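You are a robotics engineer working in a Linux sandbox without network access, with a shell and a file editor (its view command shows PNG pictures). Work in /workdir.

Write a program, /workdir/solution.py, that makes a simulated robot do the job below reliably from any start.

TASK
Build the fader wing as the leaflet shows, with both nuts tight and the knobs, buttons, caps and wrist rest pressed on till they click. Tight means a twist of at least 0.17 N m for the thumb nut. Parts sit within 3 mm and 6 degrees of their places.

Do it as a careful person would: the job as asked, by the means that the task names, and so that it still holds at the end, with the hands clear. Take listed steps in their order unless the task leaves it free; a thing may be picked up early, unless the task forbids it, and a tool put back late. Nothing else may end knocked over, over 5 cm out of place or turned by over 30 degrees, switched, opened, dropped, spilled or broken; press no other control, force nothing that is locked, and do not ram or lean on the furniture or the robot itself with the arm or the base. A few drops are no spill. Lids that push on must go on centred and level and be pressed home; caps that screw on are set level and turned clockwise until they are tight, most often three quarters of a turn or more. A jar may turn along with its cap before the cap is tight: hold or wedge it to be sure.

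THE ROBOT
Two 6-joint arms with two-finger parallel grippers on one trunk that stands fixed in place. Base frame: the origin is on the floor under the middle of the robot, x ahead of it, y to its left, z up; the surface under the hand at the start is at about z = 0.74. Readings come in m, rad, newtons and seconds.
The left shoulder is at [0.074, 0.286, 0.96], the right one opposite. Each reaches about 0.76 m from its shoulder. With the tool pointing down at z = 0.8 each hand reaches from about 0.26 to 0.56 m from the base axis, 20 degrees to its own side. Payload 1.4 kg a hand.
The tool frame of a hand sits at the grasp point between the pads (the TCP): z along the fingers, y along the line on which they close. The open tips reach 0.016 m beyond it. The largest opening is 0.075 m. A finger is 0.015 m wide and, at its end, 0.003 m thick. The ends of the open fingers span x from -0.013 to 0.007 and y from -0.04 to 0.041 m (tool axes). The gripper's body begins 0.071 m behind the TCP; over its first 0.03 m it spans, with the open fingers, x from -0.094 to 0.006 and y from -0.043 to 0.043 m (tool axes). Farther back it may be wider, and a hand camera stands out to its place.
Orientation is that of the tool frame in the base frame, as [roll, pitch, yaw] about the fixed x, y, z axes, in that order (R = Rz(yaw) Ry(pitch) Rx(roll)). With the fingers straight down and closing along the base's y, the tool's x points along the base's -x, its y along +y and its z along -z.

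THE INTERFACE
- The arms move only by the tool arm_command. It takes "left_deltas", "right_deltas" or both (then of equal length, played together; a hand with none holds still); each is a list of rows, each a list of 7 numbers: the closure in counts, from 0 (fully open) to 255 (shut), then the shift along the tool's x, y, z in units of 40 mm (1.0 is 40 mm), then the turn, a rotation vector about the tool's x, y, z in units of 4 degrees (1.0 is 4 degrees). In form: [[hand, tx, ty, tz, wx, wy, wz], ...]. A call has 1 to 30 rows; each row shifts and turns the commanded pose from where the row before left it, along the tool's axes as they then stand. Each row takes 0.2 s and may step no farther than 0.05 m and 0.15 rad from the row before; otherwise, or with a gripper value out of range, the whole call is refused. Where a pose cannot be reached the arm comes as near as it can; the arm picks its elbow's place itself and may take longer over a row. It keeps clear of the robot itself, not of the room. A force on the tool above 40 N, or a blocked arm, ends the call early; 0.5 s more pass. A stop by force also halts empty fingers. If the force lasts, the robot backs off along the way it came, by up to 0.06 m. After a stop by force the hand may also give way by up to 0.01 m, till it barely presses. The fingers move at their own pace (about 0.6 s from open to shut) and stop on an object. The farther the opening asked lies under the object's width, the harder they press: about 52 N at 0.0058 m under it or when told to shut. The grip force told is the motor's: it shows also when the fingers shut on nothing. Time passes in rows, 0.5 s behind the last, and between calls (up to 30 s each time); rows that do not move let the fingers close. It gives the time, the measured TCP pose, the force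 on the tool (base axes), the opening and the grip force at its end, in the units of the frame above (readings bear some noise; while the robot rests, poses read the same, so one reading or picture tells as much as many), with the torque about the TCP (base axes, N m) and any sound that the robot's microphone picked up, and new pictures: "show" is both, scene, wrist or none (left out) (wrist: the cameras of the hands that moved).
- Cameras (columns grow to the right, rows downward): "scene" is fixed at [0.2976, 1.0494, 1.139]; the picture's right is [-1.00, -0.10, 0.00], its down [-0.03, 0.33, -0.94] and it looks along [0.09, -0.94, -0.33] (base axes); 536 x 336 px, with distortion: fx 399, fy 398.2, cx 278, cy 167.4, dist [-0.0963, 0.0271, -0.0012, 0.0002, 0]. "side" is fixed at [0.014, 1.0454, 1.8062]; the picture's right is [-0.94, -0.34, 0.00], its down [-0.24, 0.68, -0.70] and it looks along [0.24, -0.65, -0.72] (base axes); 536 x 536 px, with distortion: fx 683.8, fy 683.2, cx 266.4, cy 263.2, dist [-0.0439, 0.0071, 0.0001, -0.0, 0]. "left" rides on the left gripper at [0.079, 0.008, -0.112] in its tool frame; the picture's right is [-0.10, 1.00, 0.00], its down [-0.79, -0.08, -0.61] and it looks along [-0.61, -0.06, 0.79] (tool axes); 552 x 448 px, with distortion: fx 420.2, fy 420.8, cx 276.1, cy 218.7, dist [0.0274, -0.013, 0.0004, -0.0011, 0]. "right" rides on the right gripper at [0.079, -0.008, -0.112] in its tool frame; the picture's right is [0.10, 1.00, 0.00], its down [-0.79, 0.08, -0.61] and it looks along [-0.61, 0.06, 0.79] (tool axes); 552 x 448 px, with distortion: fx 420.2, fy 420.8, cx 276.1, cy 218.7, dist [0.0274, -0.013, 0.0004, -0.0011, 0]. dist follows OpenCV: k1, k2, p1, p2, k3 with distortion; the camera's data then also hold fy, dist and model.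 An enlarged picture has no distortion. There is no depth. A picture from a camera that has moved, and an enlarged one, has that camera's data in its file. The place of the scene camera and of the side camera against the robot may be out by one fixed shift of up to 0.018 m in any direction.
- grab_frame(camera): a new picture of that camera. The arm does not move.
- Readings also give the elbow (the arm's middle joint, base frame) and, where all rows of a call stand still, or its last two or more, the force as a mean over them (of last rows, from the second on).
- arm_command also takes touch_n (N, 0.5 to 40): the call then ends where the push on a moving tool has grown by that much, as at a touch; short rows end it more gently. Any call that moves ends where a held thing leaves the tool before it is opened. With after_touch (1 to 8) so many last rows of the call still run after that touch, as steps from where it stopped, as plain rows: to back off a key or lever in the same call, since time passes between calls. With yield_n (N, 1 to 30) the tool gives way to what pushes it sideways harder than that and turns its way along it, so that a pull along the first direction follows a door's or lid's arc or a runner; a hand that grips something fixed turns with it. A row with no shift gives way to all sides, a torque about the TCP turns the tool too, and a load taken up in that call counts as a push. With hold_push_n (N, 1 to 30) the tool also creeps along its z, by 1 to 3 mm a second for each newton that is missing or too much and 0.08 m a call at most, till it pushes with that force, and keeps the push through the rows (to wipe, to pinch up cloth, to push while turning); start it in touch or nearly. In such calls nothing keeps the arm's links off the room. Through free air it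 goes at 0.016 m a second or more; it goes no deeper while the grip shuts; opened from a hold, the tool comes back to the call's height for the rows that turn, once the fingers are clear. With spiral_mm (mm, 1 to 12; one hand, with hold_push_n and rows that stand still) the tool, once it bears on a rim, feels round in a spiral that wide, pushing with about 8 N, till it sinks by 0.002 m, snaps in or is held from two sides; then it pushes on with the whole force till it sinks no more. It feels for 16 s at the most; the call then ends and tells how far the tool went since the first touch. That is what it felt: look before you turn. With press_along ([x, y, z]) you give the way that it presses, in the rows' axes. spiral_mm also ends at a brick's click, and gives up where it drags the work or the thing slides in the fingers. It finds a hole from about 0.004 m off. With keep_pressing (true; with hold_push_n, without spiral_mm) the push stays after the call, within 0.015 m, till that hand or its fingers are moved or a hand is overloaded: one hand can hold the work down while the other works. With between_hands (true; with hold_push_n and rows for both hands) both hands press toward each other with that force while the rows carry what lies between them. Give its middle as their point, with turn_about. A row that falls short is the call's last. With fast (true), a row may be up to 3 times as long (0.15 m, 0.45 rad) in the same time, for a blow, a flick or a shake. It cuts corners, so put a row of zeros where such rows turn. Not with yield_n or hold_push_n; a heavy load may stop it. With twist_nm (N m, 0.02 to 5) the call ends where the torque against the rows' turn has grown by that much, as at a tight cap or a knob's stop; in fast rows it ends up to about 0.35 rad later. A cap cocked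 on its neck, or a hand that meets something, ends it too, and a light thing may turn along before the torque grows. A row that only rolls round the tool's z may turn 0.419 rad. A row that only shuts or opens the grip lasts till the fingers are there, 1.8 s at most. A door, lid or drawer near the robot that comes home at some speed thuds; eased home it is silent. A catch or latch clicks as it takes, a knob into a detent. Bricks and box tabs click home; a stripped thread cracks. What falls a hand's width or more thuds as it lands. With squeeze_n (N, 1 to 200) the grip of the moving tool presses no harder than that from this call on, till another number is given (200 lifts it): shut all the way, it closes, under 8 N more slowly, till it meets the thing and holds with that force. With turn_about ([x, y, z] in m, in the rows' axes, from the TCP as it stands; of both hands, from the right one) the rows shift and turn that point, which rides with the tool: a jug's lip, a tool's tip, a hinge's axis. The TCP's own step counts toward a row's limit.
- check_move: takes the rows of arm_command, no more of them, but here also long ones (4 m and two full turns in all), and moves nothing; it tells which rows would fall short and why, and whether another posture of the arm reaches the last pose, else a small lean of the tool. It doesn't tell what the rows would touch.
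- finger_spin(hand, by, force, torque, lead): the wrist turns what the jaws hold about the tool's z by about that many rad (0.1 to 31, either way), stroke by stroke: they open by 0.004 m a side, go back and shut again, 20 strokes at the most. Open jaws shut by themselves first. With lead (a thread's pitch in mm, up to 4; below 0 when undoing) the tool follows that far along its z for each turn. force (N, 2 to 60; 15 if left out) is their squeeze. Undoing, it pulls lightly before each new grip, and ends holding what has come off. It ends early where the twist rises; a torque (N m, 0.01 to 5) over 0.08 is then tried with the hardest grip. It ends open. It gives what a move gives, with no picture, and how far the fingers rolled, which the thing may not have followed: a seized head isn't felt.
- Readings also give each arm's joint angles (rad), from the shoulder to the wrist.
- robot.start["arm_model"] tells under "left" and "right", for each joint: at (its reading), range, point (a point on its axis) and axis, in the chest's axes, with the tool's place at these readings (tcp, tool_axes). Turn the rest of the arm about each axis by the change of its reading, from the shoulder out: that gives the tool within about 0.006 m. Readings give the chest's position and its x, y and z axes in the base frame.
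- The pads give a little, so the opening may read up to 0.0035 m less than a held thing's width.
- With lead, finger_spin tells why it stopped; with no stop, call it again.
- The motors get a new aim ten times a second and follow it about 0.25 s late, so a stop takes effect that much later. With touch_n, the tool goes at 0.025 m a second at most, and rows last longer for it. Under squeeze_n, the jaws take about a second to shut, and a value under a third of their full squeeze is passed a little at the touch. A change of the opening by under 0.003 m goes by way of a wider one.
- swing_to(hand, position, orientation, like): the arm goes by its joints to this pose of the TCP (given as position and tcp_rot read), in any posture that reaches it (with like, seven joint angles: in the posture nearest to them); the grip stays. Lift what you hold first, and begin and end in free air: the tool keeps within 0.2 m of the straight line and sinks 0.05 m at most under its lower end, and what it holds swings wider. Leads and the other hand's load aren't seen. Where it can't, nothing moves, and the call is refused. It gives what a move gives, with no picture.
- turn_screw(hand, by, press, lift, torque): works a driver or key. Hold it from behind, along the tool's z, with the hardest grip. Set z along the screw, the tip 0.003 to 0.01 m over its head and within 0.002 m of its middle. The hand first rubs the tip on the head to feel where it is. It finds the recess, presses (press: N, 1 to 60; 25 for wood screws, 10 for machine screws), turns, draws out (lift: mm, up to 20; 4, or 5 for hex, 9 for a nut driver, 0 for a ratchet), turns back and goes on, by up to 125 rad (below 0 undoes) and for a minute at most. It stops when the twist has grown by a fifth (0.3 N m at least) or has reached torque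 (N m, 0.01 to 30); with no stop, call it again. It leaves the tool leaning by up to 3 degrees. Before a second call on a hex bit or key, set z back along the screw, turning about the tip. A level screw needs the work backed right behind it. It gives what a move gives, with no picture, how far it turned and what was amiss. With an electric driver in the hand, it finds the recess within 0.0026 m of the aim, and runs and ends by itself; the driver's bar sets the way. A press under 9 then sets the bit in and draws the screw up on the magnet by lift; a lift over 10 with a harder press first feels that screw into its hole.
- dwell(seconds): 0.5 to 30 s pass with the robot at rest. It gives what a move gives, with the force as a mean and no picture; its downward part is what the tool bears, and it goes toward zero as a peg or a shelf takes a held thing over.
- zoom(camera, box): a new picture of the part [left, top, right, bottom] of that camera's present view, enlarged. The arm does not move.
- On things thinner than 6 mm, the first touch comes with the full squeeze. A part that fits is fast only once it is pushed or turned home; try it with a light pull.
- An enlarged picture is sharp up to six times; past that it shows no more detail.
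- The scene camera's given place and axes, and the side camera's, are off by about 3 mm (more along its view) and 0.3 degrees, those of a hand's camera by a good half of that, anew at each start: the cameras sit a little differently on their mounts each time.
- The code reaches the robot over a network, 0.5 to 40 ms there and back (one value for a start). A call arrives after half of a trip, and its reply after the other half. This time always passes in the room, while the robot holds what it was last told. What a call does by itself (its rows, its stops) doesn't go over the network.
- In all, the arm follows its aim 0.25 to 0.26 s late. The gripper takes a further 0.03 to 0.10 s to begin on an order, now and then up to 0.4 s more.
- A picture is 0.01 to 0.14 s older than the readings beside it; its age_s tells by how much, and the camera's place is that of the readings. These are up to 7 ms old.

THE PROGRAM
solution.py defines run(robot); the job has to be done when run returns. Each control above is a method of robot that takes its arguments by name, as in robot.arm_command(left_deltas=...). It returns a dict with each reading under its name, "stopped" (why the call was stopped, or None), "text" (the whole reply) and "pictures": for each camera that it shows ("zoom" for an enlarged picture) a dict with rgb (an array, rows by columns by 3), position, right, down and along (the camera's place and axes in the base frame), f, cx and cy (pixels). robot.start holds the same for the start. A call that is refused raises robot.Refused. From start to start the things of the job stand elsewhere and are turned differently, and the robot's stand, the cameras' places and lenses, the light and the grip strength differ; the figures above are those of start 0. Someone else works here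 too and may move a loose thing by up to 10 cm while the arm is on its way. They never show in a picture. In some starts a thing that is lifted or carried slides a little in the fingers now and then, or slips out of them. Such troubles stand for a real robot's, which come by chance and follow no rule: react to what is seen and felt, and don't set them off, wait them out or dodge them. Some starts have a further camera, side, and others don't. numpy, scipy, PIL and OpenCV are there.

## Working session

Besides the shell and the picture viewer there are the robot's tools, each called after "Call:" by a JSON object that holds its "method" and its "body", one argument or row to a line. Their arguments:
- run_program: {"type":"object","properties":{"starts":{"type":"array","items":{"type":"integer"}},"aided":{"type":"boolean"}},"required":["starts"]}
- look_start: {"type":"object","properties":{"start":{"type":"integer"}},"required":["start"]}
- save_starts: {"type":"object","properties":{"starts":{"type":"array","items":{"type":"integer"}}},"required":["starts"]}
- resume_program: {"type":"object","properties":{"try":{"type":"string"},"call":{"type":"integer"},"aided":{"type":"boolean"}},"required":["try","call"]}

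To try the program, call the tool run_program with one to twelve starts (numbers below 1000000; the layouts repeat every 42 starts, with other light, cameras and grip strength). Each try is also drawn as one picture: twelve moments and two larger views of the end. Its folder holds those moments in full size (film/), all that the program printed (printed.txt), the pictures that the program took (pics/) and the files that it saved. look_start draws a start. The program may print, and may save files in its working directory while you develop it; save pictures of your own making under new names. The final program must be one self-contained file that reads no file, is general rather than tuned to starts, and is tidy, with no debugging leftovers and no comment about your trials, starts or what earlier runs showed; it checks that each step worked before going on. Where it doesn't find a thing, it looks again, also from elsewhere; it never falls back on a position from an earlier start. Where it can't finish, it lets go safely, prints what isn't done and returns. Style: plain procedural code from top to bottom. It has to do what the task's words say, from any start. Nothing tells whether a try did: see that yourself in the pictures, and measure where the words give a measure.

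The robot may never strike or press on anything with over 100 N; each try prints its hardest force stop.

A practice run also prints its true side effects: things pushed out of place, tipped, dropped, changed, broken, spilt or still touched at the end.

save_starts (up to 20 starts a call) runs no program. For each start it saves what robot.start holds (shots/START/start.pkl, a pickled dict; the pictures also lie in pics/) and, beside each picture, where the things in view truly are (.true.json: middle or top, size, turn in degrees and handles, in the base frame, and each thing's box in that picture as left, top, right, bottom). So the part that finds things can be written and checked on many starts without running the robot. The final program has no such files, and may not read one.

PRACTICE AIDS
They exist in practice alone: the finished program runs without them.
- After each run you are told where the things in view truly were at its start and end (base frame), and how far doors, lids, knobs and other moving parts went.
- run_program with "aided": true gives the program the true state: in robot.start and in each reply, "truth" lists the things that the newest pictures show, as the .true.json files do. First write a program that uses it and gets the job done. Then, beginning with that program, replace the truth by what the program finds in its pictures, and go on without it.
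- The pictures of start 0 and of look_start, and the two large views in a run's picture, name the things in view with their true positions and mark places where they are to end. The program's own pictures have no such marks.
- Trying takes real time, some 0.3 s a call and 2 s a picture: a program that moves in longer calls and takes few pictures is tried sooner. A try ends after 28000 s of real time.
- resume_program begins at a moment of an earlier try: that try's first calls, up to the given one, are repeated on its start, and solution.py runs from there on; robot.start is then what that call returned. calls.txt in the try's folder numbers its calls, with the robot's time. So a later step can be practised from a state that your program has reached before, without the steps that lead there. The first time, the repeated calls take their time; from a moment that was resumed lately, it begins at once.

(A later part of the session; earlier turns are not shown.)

```bash
cd /workdir && cat src/h_work.py
```

```text
# ---------------------------------------------------------------- taking and moving a part

CARRYING = BOARD + 0.105


def sight_board(world, view):
    """Corrects the place of the board's edge, where a view shows it."""
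    beside = {**view, "covered": view["covered"] | explained(world, view, False)}
    seen, score = track(beside, BOARD_EDGE, world["bench"], 0.005, (0.004, 0.004, 1e-4, 1e-4, 1e-4, 1e-4))
    note("  board", float(score), (seen[:3, 3] - world["bench"][:3, 3]) * 1000, level=2)
    if score > 0.6:
        world["bench"] = shifted(world["bench"], (seen[:3, 3] - world["bench"][:3, 3]) * [1, 1, 0])
        map_ground(world)


def follow(world, view, part, reach):
    """Fits a listed part again, near where it was. Gives its pose and a score."""
    shape, span = KINDS[part["kind"]]["shape"], KINDS[part["kind"]]["span"]
    guesses = [turned(part["pose"], Z * step * 0.008 / span, middle_of(shape, part["pose"])) for step in range(-3, 4)]
    return max((refit(world, view, part["kind"], guess, 0.0015 + span / 80) for guess in slide(view, shape, guesses, reach)[:2]),
               key=lambda fit: fit[1])


def locate(world, arm, part):
    """Looks at a part from just above it and corrects the map around it and the hand's height. Tells if it is there."""
    kind = part["kind"]
    shape, span = KINDS[kind]["shape"], KINDS[kind]["span"]
    view = look(arm, middle_of(shape, part["pose"]), span + 0.025)
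    sight_board(world, view)
    frame, score = follow(world, view, part, 0.013)
    if span < 0.1 or kind == "wrist rest" or (kind == "fader" and score < 0.7):
        yaws = heading(frame[:3, 1]) + np.radians([90, -90]) if kind == "wrist rest" else None
        other = recognise(world, view, kind, carry(frame if score > 0.5 else part["pose"], landmark(kind)), yaws)
        frame, score = other if other[1] > score + 0.05 else (frame, score)
    sag = -Z * clearance(world["ground"], surface_points(shape, frame))
    note("locate", kind, float(score), np.r_[difference(part["pose"], frame)] * 1000, "sag", sag[2] * 1000, "tilt", int(np.degrees(np.arccos(np.clip(frame[2, 2], -1, 1)))))
    keep("fit", name=kind, pose=frame, view=view["n"], score=score)  #dev
    if score < 0.5:
        return False
    arm["base"], view["camera"], part["pose"] = (shifted(each, sag) for each in (arm["base"], view["camera"], frame))
    sight_board(world, view)
    for other in world["parts"]:
        shape = KINDS[other["kind"]]["shape"]
        if other is not part and in_view(view, carry(other["pose"], shape["corners"])).mean() > 0.6:
            frame, score = follow(world, view, other, 0.006)
            if score > 0.7:
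                other["pose"] = stand(world, view, shape, frame)
    return True


def approach(world, move):
    """Brings the open hand over the part and plans the move anew from what it sees there. Gives that move, or None."""
    arm, part = take_arm(world, move["arm"]["side"]), move["part"]
    for _ in range(4):
        planned = move["tool"]
        obstacles = obstacle_map(world)
        height = max(0.035, 0.008 - clearance(np.where(obstacles > CARRYING, TABLE, obstacles), hand_at(planned, 0.06)))
        arm["closure"] = 50
        if not (robot_allows(arm, planned) and travel(arm, shifted(planned, height * way_up(planned)), CARRYING, obstacles)):
            arm["shunned"] += [planned] * 4
            return None
        DEV["tag"] = "pre " + part["kind"]  #dev
        if not locate(world, arm, part):
            strike_off(world, part)
            return None
        move = plan_move(world, arm, part, move["make_goals"], move["skews"], planned)
        if move["cost"] == np.inf:
            return None
        if norm(difference(planned, move["tool"])[1]) < 0.4:
            return move
    return None


def grip(world, move):
    """Grips the part and lifts it. Gives the hold, with the part's pose in the tool's frame, or None."""
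    arm, part, tool = move["arm"], move["part"], move["tool"]
    shape, start = KINDS[part["kind"]]["shape"], tool_pose(arm)
    set_opening(arm, move["opening"])
    path = [shifted(tool, way_up(tool) * height) for height in (0.03, 0.022, 0.016, 0.01, 0.005, 0.001)]
    if move["narrow"]:
        glide(arm, *path[:3])
        line_up(arm, pose(), path[2], (0.7 * MM, 2.5 * MM, 0.03))
    glide(arm, *path[3 * move["narrow"]:])
    miss = line_up(arm, pose(), tool, (1.2 * MM, 1.2 * MM, 0.04))
    if miss < 0.004:
        set_opening(arm, 0)
    note("grip", miss * 1000, "opening", move["opening"] * 1000, "width", arm["width"] * 1000, move["grasp"]["width"] * 1000)
    if miss >= 0.004 or arm["width"] < min(move["grasp"]["width"], 0.013) - 0.003:
        set_opening(arm, move["opening"])
        glide(arm, path[0], start)
        arm["shunned"].append(tool)
        part["score"] -= 0.2
        return None
    held = inv(tool_pose(arm)) @ part["pose"]
    squaring = swing_between((held @ move["grasp"]["tool"])[:3, 1], Y)
    choices = [turned(held, squaring * share, PAD) for share in np.linspace(1, 0, 11 if norm(squaring) > 0.2 else 1)]
    held = min(choices, key=lambda choice: abs(np.ptp(carry(choice, shape["corners"])[:, 1]) - arm["width"] - MM))
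    hold = {"kind": part["kind"], "width": arm["width"], "pose": shifted(held, -Y * carry(held @ move["grasp"]["tool"], PAD))}
    strike_off(world, part)
    set_load(arm, KINDS[part["kind"]].get("weight", 0))
    glide(arm, shifted(tool, Z * 0.025), step=0.005)
    return hold


def still_held(arm, hold):
    return arm["width"] > min(hold["width"], 0.013) - 0.004


def sight_held(arm, hold):
    """Corrects how the part sits in the fingers, where it may have slid or swung. Gives the view."""
    shape, span = KINDS[hold["kind"]]["shape"], KINDS[hold["kind"]]["span"]
    view = look(arm, (tool_pose(arm) @ hold["pose"])[:3, 3], span)
    believed, slack = view["tool"] @ hold["pose"], (0.002, 0.002, 0.0006, 0.03, 0.03, 0.03)
    frame, score = track(view, shape, believed, 0.002, slack, 800)
    if score < 0.75:
        swings = np.sinh(np.linspace(-2.5, 2.5, 31)) / 4
        guesses = [turned(believed, view["tool"][:3, 1] * angle, carry(view["tool"], PAD)) for angle in swings]
        fits = [track(view, shape, guess, 0.002, np.multiply(slack, 3), 800) for guess in slide(view, shape, guesses, 0.012)[:4]]
        frame, score = max((frame, score + 0.08), *fits, key=lambda fit: fit[1])
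    note("  held", float(score), np.r_[difference(hold["pose"], inv(view["tool"]) @ frame)] * 1000, "width", arm["width"] * 1000)
    keep("fit", name=hold["kind"], pose=frame, view=view["n"], score=score)  #dev
    if score > 0.5:
        hold["pose"] = inv(view["tool"]) @ frame
    return view


def let_go(arm, gap):
    """Opens the fingers by a gap on each side and draws them off the part."""
    set_load(arm, 0)
    set_opening(arm, arm["width"] + 2 * gap + MM)
    tool = tool_pose(arm)
    glide(arm, shifted(tool, way_up(tool) * 0.02), shifted(tool, way_up(tool) * 0.02 + Z * 0.02))


def set_aside(world, move, hold):
    """Sets the held part down at a free place on the board, from which it is easier to take."""
    arm, shape, obstacles = move["arm"], KINDS[hold["kind"]]["shape"], obstacle_map(world)
    DEV["tag"] = "held " + hold["kind"]  #dev
    sight_held(arm, hold)
    goals = board_goals(world, arm, {"kind": hold["kind"], "pose": tool_pose(arm) @ hold["pose"]}, obstacles)
    cost, gap, goal = best_goal(arm, obstacles, {"tool": inv(hold["pose"]), "width": arm["width"]}, goals)
    if cost == np.inf:
        gap, goal = move["gap"], move["goal"]
    note("aside", float(cost), goal[:3, 3] * 1000, "tilt", int(np.degrees(np.arccos(np.clip(goal[2, 2], -1, 1)))))
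    travel(arm, shifted(goal @ inv(hold["pose"]), Z * 0.02), CARRYING, obstacles)
    if still_held(arm, hold):
        sight_held(arm, hold)
        tool = goal @ inv(hold["pose"])
        tool = shifted(tool, Z * max(0, MM - clearance(obstacles, hand_at(tool, arm["width"] + 2 * gap))))
        glide(arm, tool, step=0.004)
        line_up(arm, pose(), tool, (5 * MM, 0.8 * MM, 0.2))
        axis = np.abs(goal[2, :3]).argmax()
        goal = turned(goal, swing_between(goal[:3, axis] * np.sign(goal[2, axis]), Z), goal[:3, 3])
        goal = shifted(goal, -Z * clearance(world["ground"], surface_points(shape, goal)))
        world["parts"].append({"kind": hold["kind"], "pose": goal, "score": 1.5})
    let_go(arm, gap)


# ---------------------------------------------------------------- fitting a part

def assembly_shape(world):
    """The chassis with all that is fitted to it."""
    pieces = [(CHASSIS, pose()), *((KINDS[kind]["shape"], seat) for kind, seat in world["fitted"])]
    return make_shape(*([carry(seat, item * MM) / MM for shape, seat in pieces for item in shape[key]]
                        for key in ("solids", "marks")))


def sight_chassis(world, arm, kind, frame):
    """Corrects the chassis's place and the hand's height from a view around a part. Gives that view, or None."""
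    for span, reach in ((max(KINDS[kind]["span"], 0.11), 0), (1, 0.03), (1, 0.12)):
        view = look(arm, frame[:3, 3], span)
        mask = cv2.dilate(np.uint8(silhouette(view, KINDS[kind]["shape"]["solids"], frame)), np.ones((7, 7))) > 0
        beside, guesses = {**view, "covered": view["covered"] | mask}, [world["chassis"]]
        if reach:
            guesses = [world["chassis"] @ pose(turn(Z * yaw), shift) for yaw in np.arange(-3, 3.1, 0.5) * reach
                       for shift in block(*[(-reach / 2, 0, reach / 2)] * 2, [0])]
            guesses = [track(beside, world["assembly"], guess, 0.01, (0.02, 0.02, 0.02, 0.2, 0.2, 0.1), 1500)[0]
                       for guess in slide(beside, world["assembly"], guesses, reach / 2)[:4]]
        seen, score = max((track(beside, world["assembly"], guess, 0.004, (0.004, 0.004, 0.002, 0.003, 0.003, 0.01), 2500)
                           for guess in guesses), key=lambda fit: fit[1])
        note("  chassis", float(score), np.r_[difference(world["chassis"], seen)] * 1000)
        keep("fit", name="assembly", fitted=list(world["fitted"]), pose=seen, view=view["n"], score=score)  #dev
        if score > 0.55 and seen[2, 2] > 0.999 and abs(seen[2, 3] - BOARD) < 0.008:
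            world["chassis"] = pose(turn(Z * heading(seen[:3, 0])), [*seen[:2, 3], BOARD])
            correction = world["chassis"] @ inv(seen)
            arm["base"], view["camera"] = correction @ arm["base"], correction @ view["camera"]
            return view
    return None


def sight_stem(world, view, hold, seat):
    """The seat of a small part, corrected by where a view shows the stem that it goes onto."""
    stem, frame = STEMS.get(hold["kind"].split()[-1]), world["chassis"] @ pose(position=seat[:3, 3])
    if stem is None:
        return seat
    view["covered"] |= silhouette(view, KINDS[hold["kind"]]["shape"]["solids"], shifted(view["tool"] @ hold["pose"], -Z * MM))
    seen, score = track(view, stem, frame, 0.0012, (0.0005, 0.0005, 1e-5, 1e-4, 1e-4, 1e-4))
    note("  stem", float(score), (seen[:3, 3] - frame[:3, 3]) * 1000)
    keep("fit", name="stem " + hold["kind"].split()[-1], pose=seen, view=view["n"], score=score)  #dev
    return pose(seat[:3, :3], carry(inv(world["chassis"]), seen[:3, 3])) if score > 0.6 else seat


def aim_at_seat(world, arm, hold, planned, aside):
    """Lines the held part up just over its seat and dips it. Gives the tool's pose for the seated part, or None."""
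    kind = hold["kind"]
    mouth = (KINDS[kind]["mouth"] - KINDS[kind].get("short", 0)) * MM
    tolerance = np.array([0.35 * MM, 1.5 * MM, 0.005 if KINDS[kind]["span"] > 0.1 else 0.01 * KINDS[kind]["turns"]])
    DEV["tag"] = "hover " + kind  #dev
    if not still_held(arm, hold) or not (kind == "plate" or sight_chassis(world, arm, kind, tool_pose(arm) @ hold["pose"])):
        return None
    entry = shifted(sight_stem(world, sight_held(arm, hold), hold, planned), aside + Z * mouth)
    tool, off_the_ledge = world["chassis"] @ entry @ inv(hold["pose"]), world["chassis"][:3, 0] * (kind == "fader")
    glide(arm, shifted(tool, Z * max(0.012, 0.028 - mouth) + 0.004 * off_the_ledge), shifted(tool, Z * 0.005 + 0.002 * X), step=0.006)
    line_up(arm, hold["pose"], world["chassis"] @ entry, tolerance * [3, 1, 2], 0.004)
    DEV["tag"] = "near " + kind  #dev
    if kind != "plate":
        sight_chassis(world, arm, kind, tool_pose(arm) @ hold["pose"])
    DEV["miss"] = line_up(arm, hold["pose"], world["chassis"] @ entry, tolerance, 0.0037)
    tool = world["chassis"] @ entry @ inv(hold["pose"])
    dip(arm, height_over(arm, tool) + 0.003)
    return shifted(tool, -Z * mouth)


def tighten(arm):
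    """Spins a nut down its stud until it takes the torque. Tells whether it did."""
    for _ in range(4):
        send(arm, [at_ease(arm)])
        reply = arm["robot"].finger_spin(hand=arm["side"], by=31, force=20, torque=0.25, lead=1)
        take_reply(arm, reply)
        reset_aim(arm)
        note("spin", reply["text"][:500].replace("\n", " | "), tool_pose(arm)[:3, 2:].T * 1000)
        if reply["stopped"]:
            break
    return True


def inspect(world, arm, kind, seat):
    """Looks at a part that was let go at its seat. Gives its pose from the seat, or None if it isn't there."""
    shape = KINDS[kind]["shape"]
    DEV["tag"] = "put " + kind  #dev
    set_opening(arm, 0.07)
    if KINDS[kind]["span"] > 0.2:
        travel(arm, shifted(tool_pose(arm), Z * 0.09), CARRYING)
    view = sight_chassis(world, arm, kind, world["chassis"] @ seat)
    if view is None:
        return None
    frame, score = max((track(view, shape, shifted(world["chassis"] @ seat, Z * height * MM), 0.002,
                              (0.0004, 0.0004, 0.004, 0.02, 0.02, 0.03), 800)
                        for height in np.arange(0, KINDS[kind]["mouth"] + 2, 3)), key=lambda fit: fit[1])
    note("  inspect", float(score), np.r_[difference(world["chassis"] @ seat, frame)] * 1000)
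    keep("fit", name=kind, pose=frame, view=view["n"], score=score, camera=view["camera"])  #dev
    return inv(world["chassis"] @ seat) @ frame if score > 0.45 else None


def press_from_above(world, arm, kind, seat, axes, height):
    """Presses on a part's top with shut fingers until it clicks."""
    top = KINDS[kind]["shape"]["corners"][:, 2].max()
    set_opening(arm, 0.004)
    for along in (0, 0.05, -0.05) if kind == "wrist rest" else (0,):
        if "snap" in arm["heard"]:
            break
        tool = pose(axes, carry(world["chassis"] @ seat, np.array([0, along, top + 0.005])) - axes @ PAD)
        glide(arm, shifted(tool, Z * 0.025), shifted(tool, Z * (height + 0.004)))
        line_up(arm, pose(), shifted(tool, Z * height), (1.5 * MM, 3 * MM, 0.1), 0.003)
        for force in (5, 12, 20, 28):
            if "snap" not in arm["heard"]:
                press(arm, tool, force)
                note("  pressed top", force, np.r_[difference(tool, tool_pose(arm))] * 1000, arm["heard"])
        glide(arm, shifted(tool, Z * 0.03))


def fit_held_part(world, move, hold):
    """Fits the held part and checks that it sits right. Tells whether it does."""
    arm, kind = move["arm"], hold["kind"]
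    seat = shifted(inv(world["chassis"]) @ move["goal"], -Z * KINDS[kind].get("short", 0) * MM)
    if not insert(world, move, hold):
        if still_held(arm, hold):
            set_aside(world, {**move, "goal": move["part"]["pose"]}, hold)
        set_load(arm, 0)
        return False
    done = tighten(arm) if kind == "nut" else kind in ("fader", "plate")
    axes = tool_pose(arm)[:3, :3]
    let_go(arm, move["gap"])
    off = inspect(world, arm, kind, seat)
    if off is not None and off[2, 2] > 0.98 and kind not in ("fader", "plate", "nut") and "snap" not in arm["heard"]:
        press_from_above(world, arm, kind, seat, axes, max(off[2, 3], 0))
        off = inspect(world, arm, kind, seat)
    if "snap" in arm["heard"] and kind not in ("fader", "plate", "nut"):
        done, off = True, pose()
    if done and off is not None and np.abs(carry(off, KINDS[kind]["shape"]["corners"]) - KINDS[kind]["shape"]["corners"]).max() < 0.0027:
        world["fitted"].append((kind, seat @ pose(turn(Z * heading(off[:3, 0])), off[:3, 3] * [1, 1, 0])))
        world["assembly"] = assembly_shape(world)
        map_ground(world)
        return True
    if off is not None:
        world["parts"].append({"kind": kind, "pose": world["chassis"] @ seat @ off, "score": 2})
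    return False


def fit_next_part(world):
    """Finds, takes and fits the part that the leaflet asks for next. Tells whether that worked."""
    kind = SEATS[len(world["fitted"])][0]
    last_seen, searches = world["chassis"][:3, 3], 0
    for _ in range(DEV.get("tries", 14)):
        if len(parts_of(world, kind)) < still_needed(world, kind) and (searches < 2 or not parts_of(world, kind)):
            DEV["tag"] = "again"  #dev
            survey(world, [kind], last_seen, searches % 2 == 1)
            searches += 1
            continue
        move = choose_move(world, kind)
        if move["cost"] == np.inf:
            note("no move")
            world["parts"] = [part for part in world["parts"] if part["kind"] != kind]
            continue
        note("MOVE", move["part"]["kind"], move["arm"]["side"], move["make_goals"].__name__, float(move["cost"]), move["part"]["pose"][:3, 3] * 1000, "z", move["tool"][:3, 2])
        last_seen = move["part"]["pose"][:3, 3]
        if kind == "plate" and move["make_goals"] is seat_goals:
            arm, DEV["tag"] = take_arm(world, "left"), "before plate"
            travel(arm, shifted(move["goal"] @ move["grasp"]["tool"], Z * 0.03), CARRYING)
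            sight_chassis(world, arm, "nut", move["goal"])
        move = approach(world, move)
        hold = move and grip(world, move)
        if hold and move["make_goals"] is board_goals:
            set_aside(world, move, hold)
        elif hold and fit_held_part(world, move, hold):
            return True
    return False


def set_up(robot):
    """Finds the chassis, learns both arms' errors from it and lists the parts. Gives all that is known, or None."""
    world = {"left": new_arm(robot, "left"), "right": new_arm(robot, "right"), "parts": [], "fitted": [], "assembly": CHASSIS}
    chassis = find_chassis(take_arm(world, "left"))
    if chassis is None:
        return None
    world["chassis"] = world["bench"] = chassis = calibrate(world["left"], chassis, 0.05)
    calibrate(take_arm(world, "right"), chassis, 1e-4)
    map_ground(world)
    DEV["tag"] = "survey"  #dev
    for kinds, thorough in itertools.product((["plate"], KINDS), (False, True)):
        if not thorough or any(len(parts_of(world, kind)) < still_needed(world, kind) for kind in kinds):
            survey(world, kinds, carry(chassis, 0.3 * Y), thorough)
    return world
```

```bash
cd /workdir && cat src/g_grasp.py src/e_moves.py
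```

```text
# ---------------------------------------------------------------- choosing how to take a part and where to set it

def obstacle_map(world, but=None):
    return cv2.dilate(height_map(world, loose_things(world, but)), np.ones((3, 3)))


@functools.cache
def grasps_for(kind):
    """The ways to hold a part: tool poses in its frame, the width between the pads and a cost."""
    turns, grasps = KINDS[kind]["turns"], []
    for number, (point, width, closing) in enumerate(KINDS[kind]["grips"]):
        steps = range(turns if point[0] else 1 if closing[2] else turns // 2)
        backs = (0, 3, 5, 7) if closing[2] else (0, 2, 4)
        for step, side, angle, back in itertools.product(steps, (1, -1), np.arange(56) * 360 / 56, backs):
            ahead = turn(closing * angle * DEGREE) @ np.roll(closing, 1)
            axes = np.c_[np.cross(side * closing, ahead), side * closing, ahead]
            tool = pose(turn(Z * 2 * np.pi * step / turns)) @ pose(axes, (point - back * ahead) * MM - axes @ PAD)
            grasps.append({"tool": tool, "width": width * MM, "cost": 0.04 * back * min(back, 4) + 0.4 * number + 2 * (width < 10)})
    return grasps


def way_up(tool):
    """The direction nearest to straight up in which open fingers slide off what lies between them."""
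    return unit(Z - tool[2, 1] * tool[:3, 1])


def effort(arm, obstacles, tool, width, gaps):
    """How awkward a pose is for the hand, infinite if it can't be taken, and the best of the gaps beside the part."""
    joints = solve_chain(inv(arm["base"]) @ tool) - arm["offsets"]
    margin = min((joints - JOINT_LOW).min(), (JOINT_HIGH - joints).min())
    if margin < 0.07 or tool[2, 2] > -0.4:
        return np.inf, 0
    hand = hand_at(tool, width)
    cost = 1.5 * max(1.25 - joints[2], 0) + 14 * max(0.95 - joints[2], 0) ** 2 + 3 * max(0.25 - margin, 0)
    cost += 2 * (1 + tool[2, 2]) + 0.05 * joints[5] ** 2 + 50 * (0.195 - hand[hand[:, 2] < 0.93, 0].min(initial=0.195))
    room, choices = clearance(obstacles, hand), [(np.inf, 0)]
    for gap in gaps:
        if room > 0.8 * MM:
            room = min(room, clearance(obstacles, hand_at(tool, width + 2 * gap * MM)))
        if room > 0.8 * MM:
            choices.append((cost + 0.3 * max(2.5 - room / MM, 0) + 4 / gap - 4 / gaps[-1], gap * MM))
    return min(choices)


def best_goal(arm, obstacles, grasp, goals):
    """Of the poses in which a held part might be set down, each with its cost, the easiest: cost, gap and pose."""
    best = np.inf, 0, None
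    for goal, extra, steepest in goals:
        tool = goal @ grasp["tool"]
        if extra < best[0] and -tool[2, 2] > np.cos(steepest * DEGREE):
            cost, gap = effort(arm, obstacles, tool, grasp["width"], (2.5, 4.5))
            if cost + extra < best[0]:
                best = cost + extra, gap, goal
    return best


def ways_to_take(arm, obstacles, part, skews):
    """The poses from which an arm can grip a part. A skew rolls, turns and shifts the hand off the square grip."""
    takes = []
    for grasp in grasps_for(part["kind"]):
        square = part["pose"] @ grasp["tool"]
        if square[2, 2] > -0.5 or abs(square[2, 1]) > 0.65:
            continue
        along = unit(np.cross(square[:3, 1], Z))
        corners = carry(part["pose"], KINDS[part["kind"]]["shape"]["corners"])
        for roll, yaw, shift in skews:
            tool = shifted(turned(square, roll * along + yaw * Z, carry(square, PAD)), shift * MM * along)
            width = grasp["width"] + 0.015 * (abs(roll) + abs(yaw))
            if KINDS[part["kind"]]["span"] < 0.1:
                width = np.ptp(corners @ tool[:3, 1])
            cost, gap = effort(arm, obstacles, tool, width, (2, 3.5, 6, 9))
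            if cost < np.inf:
                tried = sum(norm(np.r_[difference(tool, other)] / np.repeat([0.02, 0.2], 3)) < 1 for other in arm["shunned"])
                cost += grasp["cost"] + 5 * abs(roll) + 3.5 * abs(yaw) + 0.2 * abs(shift) + 2 * abs(square[2, 1]) + 1.5 * tried
                takes.append({"cost": cost, "tool": tool, "grasp": grasp, "opening": width + 2 * gap, "narrow": gap < 0.005})
    return takes


def plan_move(world, arm, part, make_goals, skews=((0, 0, 0),), like=None):
    """The easiest way for an arm to take a part so that it can set it down at one of the goals."""
    obstacles = obstacle_map(world, part)
    takes = ways_to_take(arm, obstacles, part, skews)
    goals = make_goals(world, arm, part, obstacles) if takes else []
    for take in takes if like is not None else ():
        take["cost"] += 0.7 * min(norm(take["tool"] - like), 1)
    best = {"cost": np.inf}
    for take in sorted(takes, key=lambda take: take["cost"])[:400]:
        if goals and take["cost"] + goals[0][1] + 0.15 < best["cost"]:
            cost, gap, goal = best_goal(arm, obstacles, take["grasp"], goals)
            if take["cost"] + cost < best["cost"]:
                best = {**take, "cost": take["cost"] + cost, "gap": gap, "goal": goal,
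                        "arm": arm, "part": part, "make_goals": make_goals, "skews": skews}
    return best


def seat_goals(world, arm, part, obstacles):
    """The poses in which a part fits the next seat, each with a cost and the steepest lean of the tool."""
    kind, place = SEATS[len(world["fitted"])]
    turns, raised = KINDS[kind]["turns"], np.add(place, Z * KINDS[kind].get("short", 0)) * MM
    return [(world["chassis"] @ pose(turn(Z * 2 * np.pi * k / turns), raised), 0, KINDS[kind].get("lean", 32))
            for k in range(turns)]


def board_goals(world, arm, part, obstacles):
    """Free places on the board where a part can be set down, upright or at least nearer to it."""
    kind, frame = KINDS[part["kind"]], part["pose"]
    points = np.vstack([kind["shape"]["corners"][::3], kind["shape"]["ends"].mean(1)[::5]]) - middle_of(kind["shape"])
    free = cv2.distanceTransform(np.uint8(np.abs(obstacles - BOARD) < 0.001), cv2.DIST_L2, 3) * MM
    spots = carry(world["bench"], block(range(-140, 141, 20), range(-380, 381, 20), [0]) * MM)
    spots = spots[map_at(free, spots) > 0.02]
    far = sum(np.abs(norm(spots[:, :2] - foot[:2], axis=1) - 0.36) for foot in (arm["foot"], *[world["left"]["foot"]] * 2))
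    righting = swing_between(frame[:3, 2], Z)
    if frame[2, 2] < -0.6:
        righting = swing_between(frame[:3, int(part["kind"] != "wrist rest")], Z)
    turns = [(righting, 0)]
    if norm(righting) > 0.3:
        turns += [(righting - unit(righting) * share * kind["topple"] * DEGREE, 0.9 * share) for share in (0.5, 1)]
        turns += [(0 * Z, 4)]
    goals = []
    for (vector, extra), yaw in itertools.product(turns, np.radians(np.arange(0, 360, 20))):
        rotation = turn(Z * yaw) @ turn(vector) @ frame[:3, :3]
        spread = points @ rotation.T
        room = map_at(free, spots[:, None] + spread).min(1)
        askew = abs(np.angle(np.exp(1j * kind["turns"] * heading(world["chassis"][:3, :3].T @ rotation[:, 0])))) / kind["turns"]
        for plenty in (0.025, 0.06):
            costs = 2 * far + 30 * np.maximum(plenty - room, 0)
            if room[costs.argmin()] > 0.008:
                position = spots[costs.argmin()] - Z * spread[:, 2].min() - rotation @ middle_of(kind["shape"])
                goals.append((pose(rotation, position), extra + 2 * far[costs.argmin()] + 0.5 * askew * (kind["span"] > 0.1), 64))
    return sorted(goals, key=lambda goal: goal[1])


def choose_move(world, kind):
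    """The next move toward fitting a part: straight to its seat, else to a better place, else clearing its neighbours."""
    parts, arms = parts_of(world, kind), (world["left"], world["right"])
    moves = [plan_move(world, world["left"], part, seat_goals) for part in parts]
    if min(move["cost"] for move in moves) > 2.2:
        moves += [plan_move(world, arm, part, board_goals) for part in parts for arm in arms]
    if min(move["cost"] for move in moves) > 4:
        skews = [(0.28, 0, 0), (-0.28, 0, 0), (0, 0.7, 0), (0, -0.7, 0), *itertools.product([0], (0, 0.35, -0.35), (0, 2.5, -2.5))]
        moves += [plan_move(world, arm, part, board_goals, skews) for part in parts for arm in arms]
    if min(move["cost"] for move in moves) == np.inf:
        near = [other for other in world["parts"] if other["kind"] not in (kind, "plate")
                and any(norm(other["pose"][:3, 3] - part["pose"][:3, 3]) < 0.08 for part in parts)]
        moves += [plan_move(world, arm, other, board_goals) for other in near for arm in arms]
    return min(moves, key=lambda move: move["cost"] + 1.5 * (move.get("make_goals") is board_goals))


# ---------------------------------------------------------------- moving about

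def travel(arm, goal, height, obstacles=None):
    """Brings the tool to a pose by way of the given height, drawing it in where obstacles are in the way."""
    arm["base"] = arm["fitted_base"]
    start = tool_pose(arm)
    above = [shifted(tool, Z * max(height - tool[2, 3], 0)) for tool in (start, goal)]
    first, last = (joints_for(arm, tool) for tool in above)
    routes = []
    for detour in ([0, 0, 0], [0.04, 0, 0.03], [-0.05, 0, 0.03], [0, 0, 0.08], [-0.1, 0, 0.08]):
        count = int(norm((last - first) * [1, 1, 1, 0.8, 0.8, 0.6]) / 0.07 + norm(detour) / 0.012) + 1
        poses = []
        for share in np.arange(1, count + 1) / count:
            tool = true_pose(arm, first + (last - first) * share)
            tool[2, 3] = above[0][2, 3] + (above[1][2, 3] - above[0][2, 3]) * share
            poses.append(shifted(tool, np.multiply(detour, min(4 * share, 4 - 4 * share, 1))))
        room = 1 if obstacles is None else min(clearance(obstacles, hand_at(tool, arm["width"])) for tool in poses)
        routes.append((min(room, 0.015), poses))
        if room > 0.015:
            break
    poses = straight(start, above[0], 0.02) + max(routes, key=lambda route: route[0])[1] + straight(above[1], goal, 0.015)
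    arm["parked"] = False
    arrived = drive(arm, [joints_for(arm, tool) for tool in poses])
    renew_aim(arm, arm["aim"])
    return arrived


def park(arm):
    if not arm["parked"]:
        outward = 0.9 if arm["side"] == "left" else -0.25
        travel(arm, pose(pointing_down(outward, 0.2), arm["foot"] + turn(Z * outward) @ [0.27, 0, 0]), 0.92)
    arm["parked"] = True


def take_arm(world, side):
    """Gives one arm, with the other out of its way."""
    park(world["right" if side == "left" else "left"])
    return world[side]


def viewpoint(arm, point, axes, distance):
    """The tool pose from which the camera sees a point clear of the fingers."""
    return pose(axes, point - axes @ carry(arm["mount"], unit(np.array([0, -0.19, 1])) * distance))


def leaning(arm, point, yaw, outward, sideways=0.0):
    """Tool axes for work at a point, told in degrees from the way in which the arm reaches for it."""
    return (turn(Z * heading(point - arm["foot"])) @ turn(-Y * outward * DEGREE) @ turn(X * sideways * DEGREE)
            @ pointing_down(yaw * DEGREE))


# ---------------------------------------------------------------- learning an arm's errors

TABLE, BOARD = 0.74, 0.749
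SIGHTING_POSTURES = ((0, 15, 0, 0.38), (55, 25, 15, 0.33), (100, 5, -12, 0.24), (35, -8, -20, 0.23),
                     (0, 35, 0, 0.27), (-35, 0, 20, 0.25), (-100, 25, 12, 0.28), (-70, 10, -15, 0.36),
                     (0, 0, 0, 0.21), (80, 40, -45, 0.36), (-80, 40, 45, 0.36))


def find_chassis(arm):
    """Searches the table for the chassis. Gives its rough pose, or None."""
    for yaws in (np.arange(-15, 16, 5), np.arange(-180, 180, 5)):
        for y in (0.2, 0.4, 0.0):
            middle = np.array([0.42, y, BOARD])
            travel(arm, overlook(arm, middle, [0.4]), 0.92)
            view = look(arm)
            found, score = search_view(view, CHASSIS, yaws)
            note("chassis", float(score), found[:3, 3] * 1000, turn_vector(found[:3, :3]) * 1000)
            if score > 0.7:
                arm["sightings"].append((view["joints"], inv(view["camera"]) @ found))
                return fit_arm(arm, pose(turn(Z * heading(found[:3, 0])), [*found[:2, 3], BOARD]), 0.05)
    return None


def search_view(view, shape, yaws):
    """Searches a whole view for a large thing that lies flat on the board, at one of these yaws in degrees."""
    middle = on_level(view, view["centre"] - [0, 60], BOARD)
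    guesses = [pose(turn(Z * yaw * DEGREE), middle + shift) for shift in block(*[(-0.08, 0, 0.08)] * 2, [0]) for yaw in yaws]
    return best_fit(view, shape, slide(view, shape, guesses, 0.06)[:8], 0.012)


def best_fit(view, shape, guesses, reach):
    found, _ = max((track(view, shape, guess, reach) for guess in guesses), key=lambda fit: fit[1])
    return track(view, shape, found, reach / 4, count=1000)


def fit_arm(arm, chassis, leeway):
    """Finds the joint offsets, foot and camera mount that explain the arm's sightings of the chassis.

    Gives the pose of the chassis, which may be out by leeway metres.
    """
    spread = np.repeat([0.015, 0.05, 0.01, 0.002, 0.01, 0.002, 0.004, leeway, 2 * leeway], [1, 5, 2, 1, 2, 3, 3, 2, 1])

    def adopt(values):
        arm["offsets"] = values[:6]
        arm["base"] = arm["fitted_base"] = pose(turn([*values[9:11], 0]), arm["foot"] + values[6:9])
        arm["mount"] = arm["read_mount"] @ pose(turn(values[14:17]), values[11:14])
        return chassis @ pose(turn(Z * values[19]), [*values[17:19], 0])

    def misfit(scaled):
        place = adopt(scaled * spread)
        gaps = [difference(place, true_pose(arm, joints) @ arm["mount"] @ seen) for joints, seen in arm["sightings"]]
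        return np.r_[scaled, 1.5 * np.arcsinh(np.array(gaps) / [[MM], [0.0045]]).ravel()]

    result = least_squares(misfit, np.zeros(20), method="lm", xtol=1e-3)
    note("fit_arm", arm["side"], len(arm["sightings"]), result.x * spread * 1000, float(result.fun[20:].std()), level=2)
    return adopt(result.x * spread)


def calibrate(arm, chassis, leeway):
    """Looks at the chassis from many postures and fits the arm to what it sees."""
    for yaw, outward, sideways, distance in SIGHTING_POSTURES:
        middle = carry(chassis, Z * 25 * MM)
        choices = [viewpoint(arm, middle, leaning(arm, middle, yaw, outward + more, sideways), distance + farther)
                   for farther in (0, 0.05, 0.1, 0.15) for more in (0, 10, -10, 20, 30)]
        choices = [tool for tool in choices if reach_margin(arm, tool) > 0.05 and in_open_air(tool)]
        if not choices:
            continue
        travel(arm, choices[0], BOARD + 0.13)
        view = look(arm)
        doubt = 0.09 if not arm["sightings"] else 0.06 if len(arm["sightings"]) < 3 else 0.02
        eye = view["camera"][:3, 3]
        guesses = [turned(chassis, unit(middle - eye) * roll, eye) for roll in np.linspace(-2, 2, 9) * doubt]
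        found, score = best_fit(view, CHASSIS, slide(view, CHASSIS, guesses, doubt)[:3], 0.01)
        note("sighting", float(score), np.r_[difference(chassis, found)] * 1000, level=2)
        if score > 0.68:
            arm["sightings"].append((view["joints"], inv(view["camera"]) @ found))
            chassis = fit_arm(arm, chassis, leeway)
    return chassis


def in_open_air(tool):
    points = carry(tool, np.array([[0, 40, 16], [0, -40, 16], [-95, 60, -60], [-95, -60, -60], [100, 0, -115]]) * MM)
    return ((points > [0.18, -0.38, BOARD + 0.09]) & (points < [0.57, 0.75, 2])).all()


def overlook(arm, point, distances):
    """A tool pose from which the camera looks down on a point as steeply as it can, or None."""
    for slant, distance in itertools.product(range(0, 50, 7), distances):
        cameras = [leaning(arm, point, roll, slant) for roll in range(0, 360, 15)]
        choices = [pose(axes @ turn(-0.17 * X), point - axes[:, 2] * distance) @ inv(arm["mount"]) for axes in cameras]
        choices = [tool for tool in choices if in_open_air(tool) and reach_margin(arm, tool) > 0.04]
        if choices:
            return min(choices, key=lambda tool: norm(joints_for(arm, tool) - arm["joints"] * [1, 1, 1, 1, 0.5, 0.5]))
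    return None
```

```bash
cd /workdir && cat src/b_shapes.py; sed -n 1,75p src/f_find.py; cat dev/main.py
```

```text
# ---------------------------------------------------------------- shapes, as sets of convex solids

CHANNELS = (54, 18, -18, -54)


def block(xs, ys, zs):
    return np.array(list(itertools.product(xs, ys, zs)), float)


def post(x, y, half, zs):
    return block((x - half, x + half), (y - half, y + half), zs)


def lathe(profile, x=0.0, y=0.0, sides=24):
    angles = np.arange(sides) * 2 * np.pi / sides
    return np.vstack([np.c_[x + radius * np.cos(angles), y + radius * np.sin(angles), np.full(sides, z)]
                      for radius, z in profile])


def rounded(corners, radius):
    angles = np.radians([0, 30, 60, 90])
    ball = np.array([[np.cos(a) * np.cos(b), np.sin(a) * np.cos(b), np.sin(b)] for a in angles for b in angles])
    return np.vstack([corner + np.sign(corner - corners.mean(0)) * radius * (ball - 1) for corner in corners])


def patch(xs, ys, z):
    """A rectangle drawn on a surface that faces up."""
    return block(xs, ys, [z])[[0, 2, 3, 1]]


def make_shape(solids, marks=()):
    """Lists the edges and the faces of convex solids, and the edges of flat marks drawn on them."""
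    ends, sides, planes = [], [], []
    index, base = [], 0  #dev
    for solid in solids:
        hull = ConvexHull(solid)
        planes.append(np.unique(hull.equations.round(5), axis=0) * [1, 1, 1, MM])
        for k in range(3):
            normals = np.stack([hull.equations[:, :3], hull.equations[hull.neighbors[:, k], :3]], axis=1)
            real = (hull.neighbors[:, k] > np.arange(len(normals))) & (normals.prod(1).sum(1) < 0.9999)
            ends.append(solid[hull.simplices[real][:, [k - 1, k - 2]]])
            sides.append(normals[real])
            index.append(hull.simplices[real][:, [k - 1, k - 2]] + base)  #dev
        base += len(solid)  #dev
    for mark in marks:
        ends.append(np.stack([mark, np.roll(mark, 1, axis=0)], axis=1))
        sides.append(np.broadcast_to(unit(np.cross(mark[1] - mark[0], mark[2] - mark[1])), ends[-1].shape))
        index.append(np.c_[np.arange(len(mark)), np.roll(np.arange(len(mark)), 1)] + base); base += len(mark)  #dev
    sides = np.vstack(sides)
    flatness = sides.prod(1).sum(1)
    return {"solids": solids, "marks": marks, "corners": np.vstack(solids) * MM, "ends": np.vstack(ends) * MM,
            "sides": sides, "sharp": (flatness < 0.75) | (flatness > 0.9999), "drawn": flatness > 0.9999,
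            "index": np.vstack(index),  #dev
            "planes": np.vstack(planes).astype(np.float32), "first_planes": np.cumsum([0, *map(len, planes[:-1])])}


def finger_solids(opening):
    """The two fingers and their slides, in the tool's frame."""
    solids = [block((-95, 7), (-45, 45), (-92, -65))]
    sections = ((-5, 2.5, 16), (-28, 7, -8), (-48, 17, -30), (-95, 27, -51), (-95, 28, -68))
    for side in (1, -1):
        rings = [block((heel, 7), (side * opening / 2, side * (opening / 2 + thick)), [z]) for heel, thick, z in sections]
        solids += [np.vstack(pair) for pair in zip(rings, rings[1:])]
    return solids


def hand_points(opening):
    """Points all over the hand, with its camera and its motor, in the tool's frame."""
    camera = np.vstack([block([x], (-19, 19), [z]) for x, z in ((5, -108), (5, -150), (89, -108), (103, -127))])
    solids = [*finger_solids(opening), camera, block((-76, -12), (-32, 32), (-200, -92))]
    blends = [np.linspace([1, 0], [0, 1], count) for count in (6, 7, 3)]
    return np.einsum("ai,bj,ck,sijkd->sabcd", *blends, np.reshape(solids, (-1, 2, 2, 2, 3))).reshape(-1, 3) * MM


SHUT_HAND, FINGER_TRAVEL = hand_points(0), hand_points(1000) - hand_points(0)


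def hand_at(tool, opening):
    return carry(tool, SHUT_HAND + FINGER_TRAVEL * opening)


def chassis_solids():
    solids = [block((-90.3, 119.2), (-106.7, 106.7), (0, 8.9)), block((-88.8, 116.6), (-79.8, 79.8), (8.9, 10.7)),
              block((-125, -95.8), (-106.7, 106.7), (0, 20.3)), block((-95.8, -90.3), (-106.7, 106.7), (0, 32.5)),
              block((119.2, 125), (-106.7, 106.7), (0, 32.5))]
    for side in (1, -1):
        solids += [rounded(block((-125, 125), (106.7 * side, 119.2 * side), (0, 35.5)), 3.4),
                   lathe([(6.55, 8.9), (6.55, 33.3)], -20, 90 * side, 6),
                   lathe([(2.9, 33.3), (2.9, 50.7), (1.5, 52)], -20, 90 * side, 12),
                   lathe([(2.9, 20.3), (2.9, 28.9), (1.5, 30.4)], -111.2, 60 * side, 12)]
    for y in CHANNELS:
        solids += [block((-89.4, 28.2), (y + 8.3 * side, y + 11.3 * side), (10.7, 16.2)) for side in (1, -1)]
        solids += [block(xs, (y - 11.3, y + 11.3), (10.7, 16.2)) for xs in ((-89.4, -86.4), (25.2, 28.2))]
        solids += [post(63, y, 4.8, (10.7, 36.4)), post(63, y, 2.4, (36.4, 43)), post(99, y, 6.2, (10.7, 27.1)),
                   lathe([(3.9, 27.1), (3.9, 35.5)], 99, y, 12), lathe([(2.9, 35.5), (2.9, 46.8), (1.5, 48.3)], 99, y, 12)]
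    return solids


def plate_marks():
    marks = [patch((4.1, 20), (-74, 74), 19.2), *(lathe([(3.75, 2.5)], -35, y, 12) for y in (90, -90))]
    for y in CHANNELS:
        marks += [patch((-89.3, -12.7), (y - 2.9, y + 2.9), 2.5), patch((5.3, 18.7), (y - 16.5, y + 16.5), 19.2)]
        marks += [patch((x - 6.8, x + 6.8), (y - 6.8, y + 6.8), 2.5) for x in (48, 84)]
    return marks


CHASSIS = make_shape(chassis_solids(), [patch((1.7, 22), (y - 6.2, y + 6.2), 10.8) for y in CHANNELS])
FADER = make_shape([block((-55, 33.1), (-7.7, 7.7), (0, 21.5)), block((33.1, 55), (-7.7, 7.7), (0, 3.8)),
                    lathe([(7.8, 3.8), (7.8, 17.7)], 45.6), lathe([(5, 17.7), (5, 21.2)], 45.6),
                    block((-20.2, -10.2), (-1.2, 1.2), (21.5, 26.8)), block((-18.7, -11.7), (-1, 1), (26.8, 36.8))],
                   [patch((-42.1, 30.5), (-1.33, 1.33), 21.6)])
CAP = make_shape([rounded(block((-12, 12), (-6.5, 6.5), (0, 14.1)), 1.5)], [patch((-1.05, 1.05), (-6.1, 6.1), 14.25)])
BUTTON = make_shape([rounded(post(0, 0, 8, (0, 13.1)), 1.7)], [patch((-2.8, 2.8), (-2.8, 2.8), -0.1)[::-1]])
KNOB = make_shape([lathe([(8.55, 0), (8.55, 2), (6.5, 5)]), lathe([(7.85, 1), (7.85, 16.8), (6.95, 19)])],
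                  [lathe([(3.35, -0.1)], sides=16)[::-1]])
NUT = make_shape([lathe([(7.6, 0), (7.6, 8)]), lathe([(6, 4.8), (11.05, 7.3), (11.05, 16), (10.35, 17.1)])],
                 [lathe([(3.4, 17.2)], sides=16), lathe([(4.5, -0.1)], sides=16)[::-1]])
PLATE = make_shape([block((-109.4, 109.2), (-106.2, 106.2), (0, 2.4)), rounded(block((3.7, 20.4), (-76, 76), (0, 19.1)), 1.5)],
                   plate_marks())
REST = make_shape([rounded(block((-13, 13), (-100, 100), (0, 21)), 2)],
                  [lathe([(3.4, -0.1)], 0, y, 12)[::-1] for y in (60, -60)])

ROBOT_STAND = [block((-100, 164), (-460, 460), (0, 875))]

# The bench around the chassis: the board, the leaflet's stand, the bins and the wall.
BENCH = [block((-160, 160), (-400, 400), (-9, 0)), block((-400, 600), (-1200, -780), (0, 900)),
         *(block((195 + 20 * k, 600), (-220, 220), (0, 40 + 40 * k)) for k in range(8)),
         *(block((x, 600), (420 * side, 900 * side), (0, top)) for x, top in ((225, 115), (300, 220)) for side in (1, -1))]
BOARD_EDGE = make_shape(BENCH[:1])

# What the small parts go onto, from their seats.
STEMS = {"nut": make_shape([lathe([(2.9, 0), (2.9, 15.7), (1.5, 17)])]),
         "button": make_shape([post(0, 0, 2.4, (-0.1, 6.5))]),
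         "knob": make_shape([lathe([(2.9, -1), (2.9, 10.3), (1.5, 11.8)])]),
         "cap": make_shape([block((-3.5, 3.5), (-1, 1), (1, 11))])}


# ---------------------------------------------------------------- the parts

# turns: how many times a part looks the same in a full turn. hue: its colour, in degrees.
# lies: how it may be tipped, in degrees about its x and y. grips: a point, the width there and the way of closing.
# mouth: how high above its seat it meets what guides it, in mm. topple: how far from upright it may be let go.
KINDS = {
    "fader": {"shape": FADER, "turns": 1, "hue": 48, "span": 0.13, "lies": [(0, 0), (90, 0), (-90, 0)],
              "grips": [((-5, 0, 14), 15.4, Y), ((-15.2, 0, 33), 7, X), ((5, 0, 10.7), 21.5, Z)], "sure": 0.72, "mouth": 5.5, "topple": 20, "weight": 0.8},
    "plate": {"shape": PLATE, "turns": 1, "hue": None, "span": 0.3, "lies": [(0, 0)],
              "grips": [((12, 0, 11), 20, X)], "sure": 0.8, "mouth": 19.5, "topple": 0, "lean": 9, "weight": 4.5},
    "nut": {"shape": NUT, "turns": 24, "hue": None, "span": 0.05, "lies": [(0, 0), (35, 0), (90, 0), (180, 0)],
            "grips": [((0, 0, 11.5), 22, Y), ((0, 0, 8.5), 17, Z)], "sure": 0.7, "mouth": 17, "topple": 22, "lean": 5, "short": 8},
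    "button": {"shape": BUTTON, "turns": 4, "hue": 171, "span": 0.05, "lies": [(0, 0), (45, 0), (90, 0)],
               "grips": [((0, 0, 7.5), 16, Y), ((0, 0, 6.5), 13, Z)], "sure": 0.7, "mouth": 6.5, "topple": 28},
    **{colour + " knob": {"shape": KNOB, "turns": 24, "hue": hue, "span": 0.05, "lies": [(0, 0), (35, 0), (90, 0), (180, 0)],
                          "grips": [((0, 0, 10.5), 15.8, Y), ((0, 0, 9.5), 19, Z)], "sure": 0.7, "mouth": 11.8, "topple": 24}
       for colour, hue in (("red", 2), ("yellow", 46), ("green", 127), ("blue", 222))},
    "cap": {"shape": CAP, "turns": 2, "hue": None, "span": 0.05, "lies": [(0, 0), (45, 0), (0, 25), (90, 0), (0, 90)],
            "grips": [((0, 0, 8), 13, Y), ((0, 0, 8), 24, X), ((0, 0, 7), 14, Z)], "sure": 0.88, "mouth": 11, "topple": 25},
    "wrist rest": {"shape": REST, "turns": 2, "hue": None, "span": 0.3, "lies": [(0, 0), (0, 22), (0, 90)],
                   "grips": [((0, 0, 16), 26, X), ((7, 0, 10.5), 21, Z)], "sure": 0.85, "mouth": 10.1, "topple": 36, "lean": 9, "short": 4, "weight": 0.8},
}
BOXES = ("button", "cap", "wrist rest")
SEATS = [*(("fader", (-30.6, y, 10.7)) for y in CHANNELS), ("plate", (15, 0, 32.5)),
         ("nut", (-20, 90, 35)), ("nut", (-20, -90, 35)), *(("button", (63, y, 36.5)) for y in CHANNELS),
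         *((colour + " knob", (99, y, 36.5)) for colour, y in zip(("red", "yellow", "green", "blue"), CHANNELS)),
         *(("cap", (-45.8, y, 36.5)) for y in CHANNELS), ("wrist rest", (-111.2, 0, 20.3))]
MAP_CORNER, MAP_SIZE = np.array([0.0, -0.8]), np.array([900, 1700])


def middle_of(shape, frame=np.eye(4)):
    return carry(frame, (shape["corners"].min(0) + shape["corners"].max(0)) / 2)


def surface_points(shape, frame):
    return carry(frame, np.vstack([shape["corners"], shape["ends"].mean(1)]))


def fixed_things(world):
    return [(CHASSIS["solids"], world["chassis"]),
            *((KINDS[kind]["shape"]["solids"], world["chassis"] @ seat) for kind, seat in world["fitted"])]


def loose_things(world, but=None):
    return [(KINDS[part["kind"]]["shape"]["solids"], part["pose"]) for part in world["parts"] if part is not but]


def height_map(world, things=()):
    """For each square millimetre of the bench, how high the things on it reach."""
    heights = np.full(MAP_SIZE[::-1], TABLE, np.float32)
    things = [(ROBOT_STAND, pose()), (BENCH, world["bench"]), *fixed_things(world), *things]
    solids = [carry(frame, solid * MM) for solids, frame in things for solid in solids]
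    for solid in sorted(solids, key=lambda solid: solid[:, 2].max()):
        cells = np.rint((solid[:, :2] - MAP_CORNER) / MM).astype(np.int32)
        cv2.fillConvexPoly(heights, cv2.convexHull(cells), float(solid[:, 2].max()))
    return heights


def map_at(heights, points):
    cells = np.clip(np.rint((points[..., :2] - MAP_CORNER) / MM), 0, MAP_SIZE - 1).astype(int)
    return heights[cells[..., 1], cells[..., 0]]


def clearance(heights, points):
    return (points[:, 2] - map_at(heights, points)).min()


def map_ground(world):
    world["ground"] = cv2.erode(height_map(world), np.ones((7, 7)))


def parts_of(world, kind):
    return [part for part in world["parts"] if part["kind"] == kind]


LIMIT=50
def snapshot(world):
    keep('state',world={k:({a:b for a,b in v.items() if a not in('robot','reply','lens')} if k in('left','right') else v) for k,v in world.items() if k not in('ground','assembly')})
def run(robot):
    robot=Recorder(robot); DEV['tag']='cal'; DEV['tries']=5; t0=_tm.time(); cv2.setNumThreads(1)
    world=set_up(robot)
    note('PARTS',len(world['parts']),[k for k in KINDS if sought(world,k)],'cpu',_tm.process_time())
    for kind,place in SEATS:
        snapshot(world); note('==== SEAT',len(world['fitted']),kind,'t',world['left']['reply']['time_s'],'cpu',_tm.process_time(),'wall',_tm.time()-t0,'MB',__import__('resource').getrusage(0).ru_maxrss//1000)
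        if _os.path.exists('/workdir/STOP') or _tm.time()-t0>LIMIT*60: note('STOPPED'); break
        try: ok=fit_next_part(world)
        except Exception:
            import traceback; note('CRASH',traceback.format_exc()); ok=False
        if not ok:
            note('FAILED',kind); print('failed',kind)
            if kind=='plate': return
            world['fitted'].append((kind,pose(position=np.array(place)*MM)))
    for s in('left','right'): park(world[s])
```

```bash
cd /workdir && cat tools/calls.sh; echo; tools/calls.sh 021_start6 500 506 | cut -c1-400; echo; for k in 0 9; do echo == $k; awk '/MOVE/{f=1} f' runs/021_start$k/log.txt | grep -vE "line_up|nudge|renewed|board" | cut -c1-170 | head -24; done
```

```text
#!/bin/bash
# calls.sh RUN from to [width]
awk -v a=$2 -v b=$3 '{match($0,/\[[0-9]+\]/); n=substr($0,RSTART+1,RLENGTH-2)+0; if(n>=a&&n<=b)print}' /workdir/runs/$1/log.txt | sed -E 's/^ +\.\. //; s/ +/ /g; s/\[ /[/g; s/-0\. /0 /g; s/\. / /g; s/\.\]/]/g; s/([0-9]\.[0-9]{2})[0-9]/\1/g' | cut -c1-${4:-130}

[500] nudge [0 8.8 0 2.6 11.6 0 ] [4.4 8.5 -9.9 14.7 11.3 0.1] [1.6 1.3 1.6 1 2.6 1.6]
[500] line_up [0.1 -1.8 -2.2 -10.9] [51.1 -22.5]
[502] !! arm_command {'stopped': 'stopped in row 18 (left hand): the held thing left the tool; the commanded pose is now the measu
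[503] renewed [0.5 -0.4 1.1 2.5 1.5 16.5]
[503] SPIN 8 [15.4 3.8 3.7 -36.8 -37.7 1873.5] [0.5 -0.4 1.1 2.5 1.5 16.5] 0.03 0.00 42.60 
[506] BACK [-0.5 0.7 -0.2 -0.4 4.6 -4.8]

== 0
[187] MOVE plate left seat_goals 0.236 [ 0.  -0.1 -1. ]
[192]   chassis 0.799 [ 0.2  0.1 -0.1 -0.6  0.7  1.6]
[196] locate plate 0.291 [ -9.5  -1.4   0.   -0.   -0.1 -10.5] sag -0.046 tilt 0
== 9
[200] MOVE fader left seat_goals 0.504 [ 0.3  0.  -0.9]
[207] locate fader 0.998 [ 0.6  0.7 -0.1 -0.2 -0.  -0.3] sag 0.118 tilt 0
[217] grip 1.148 opening 33.400 width 15.100 15.400
[218] !! arm_command {'stopped': 'stopped in row 7 (left hand): the held thing left the tool; the commanded pose is now the measured one'}
```

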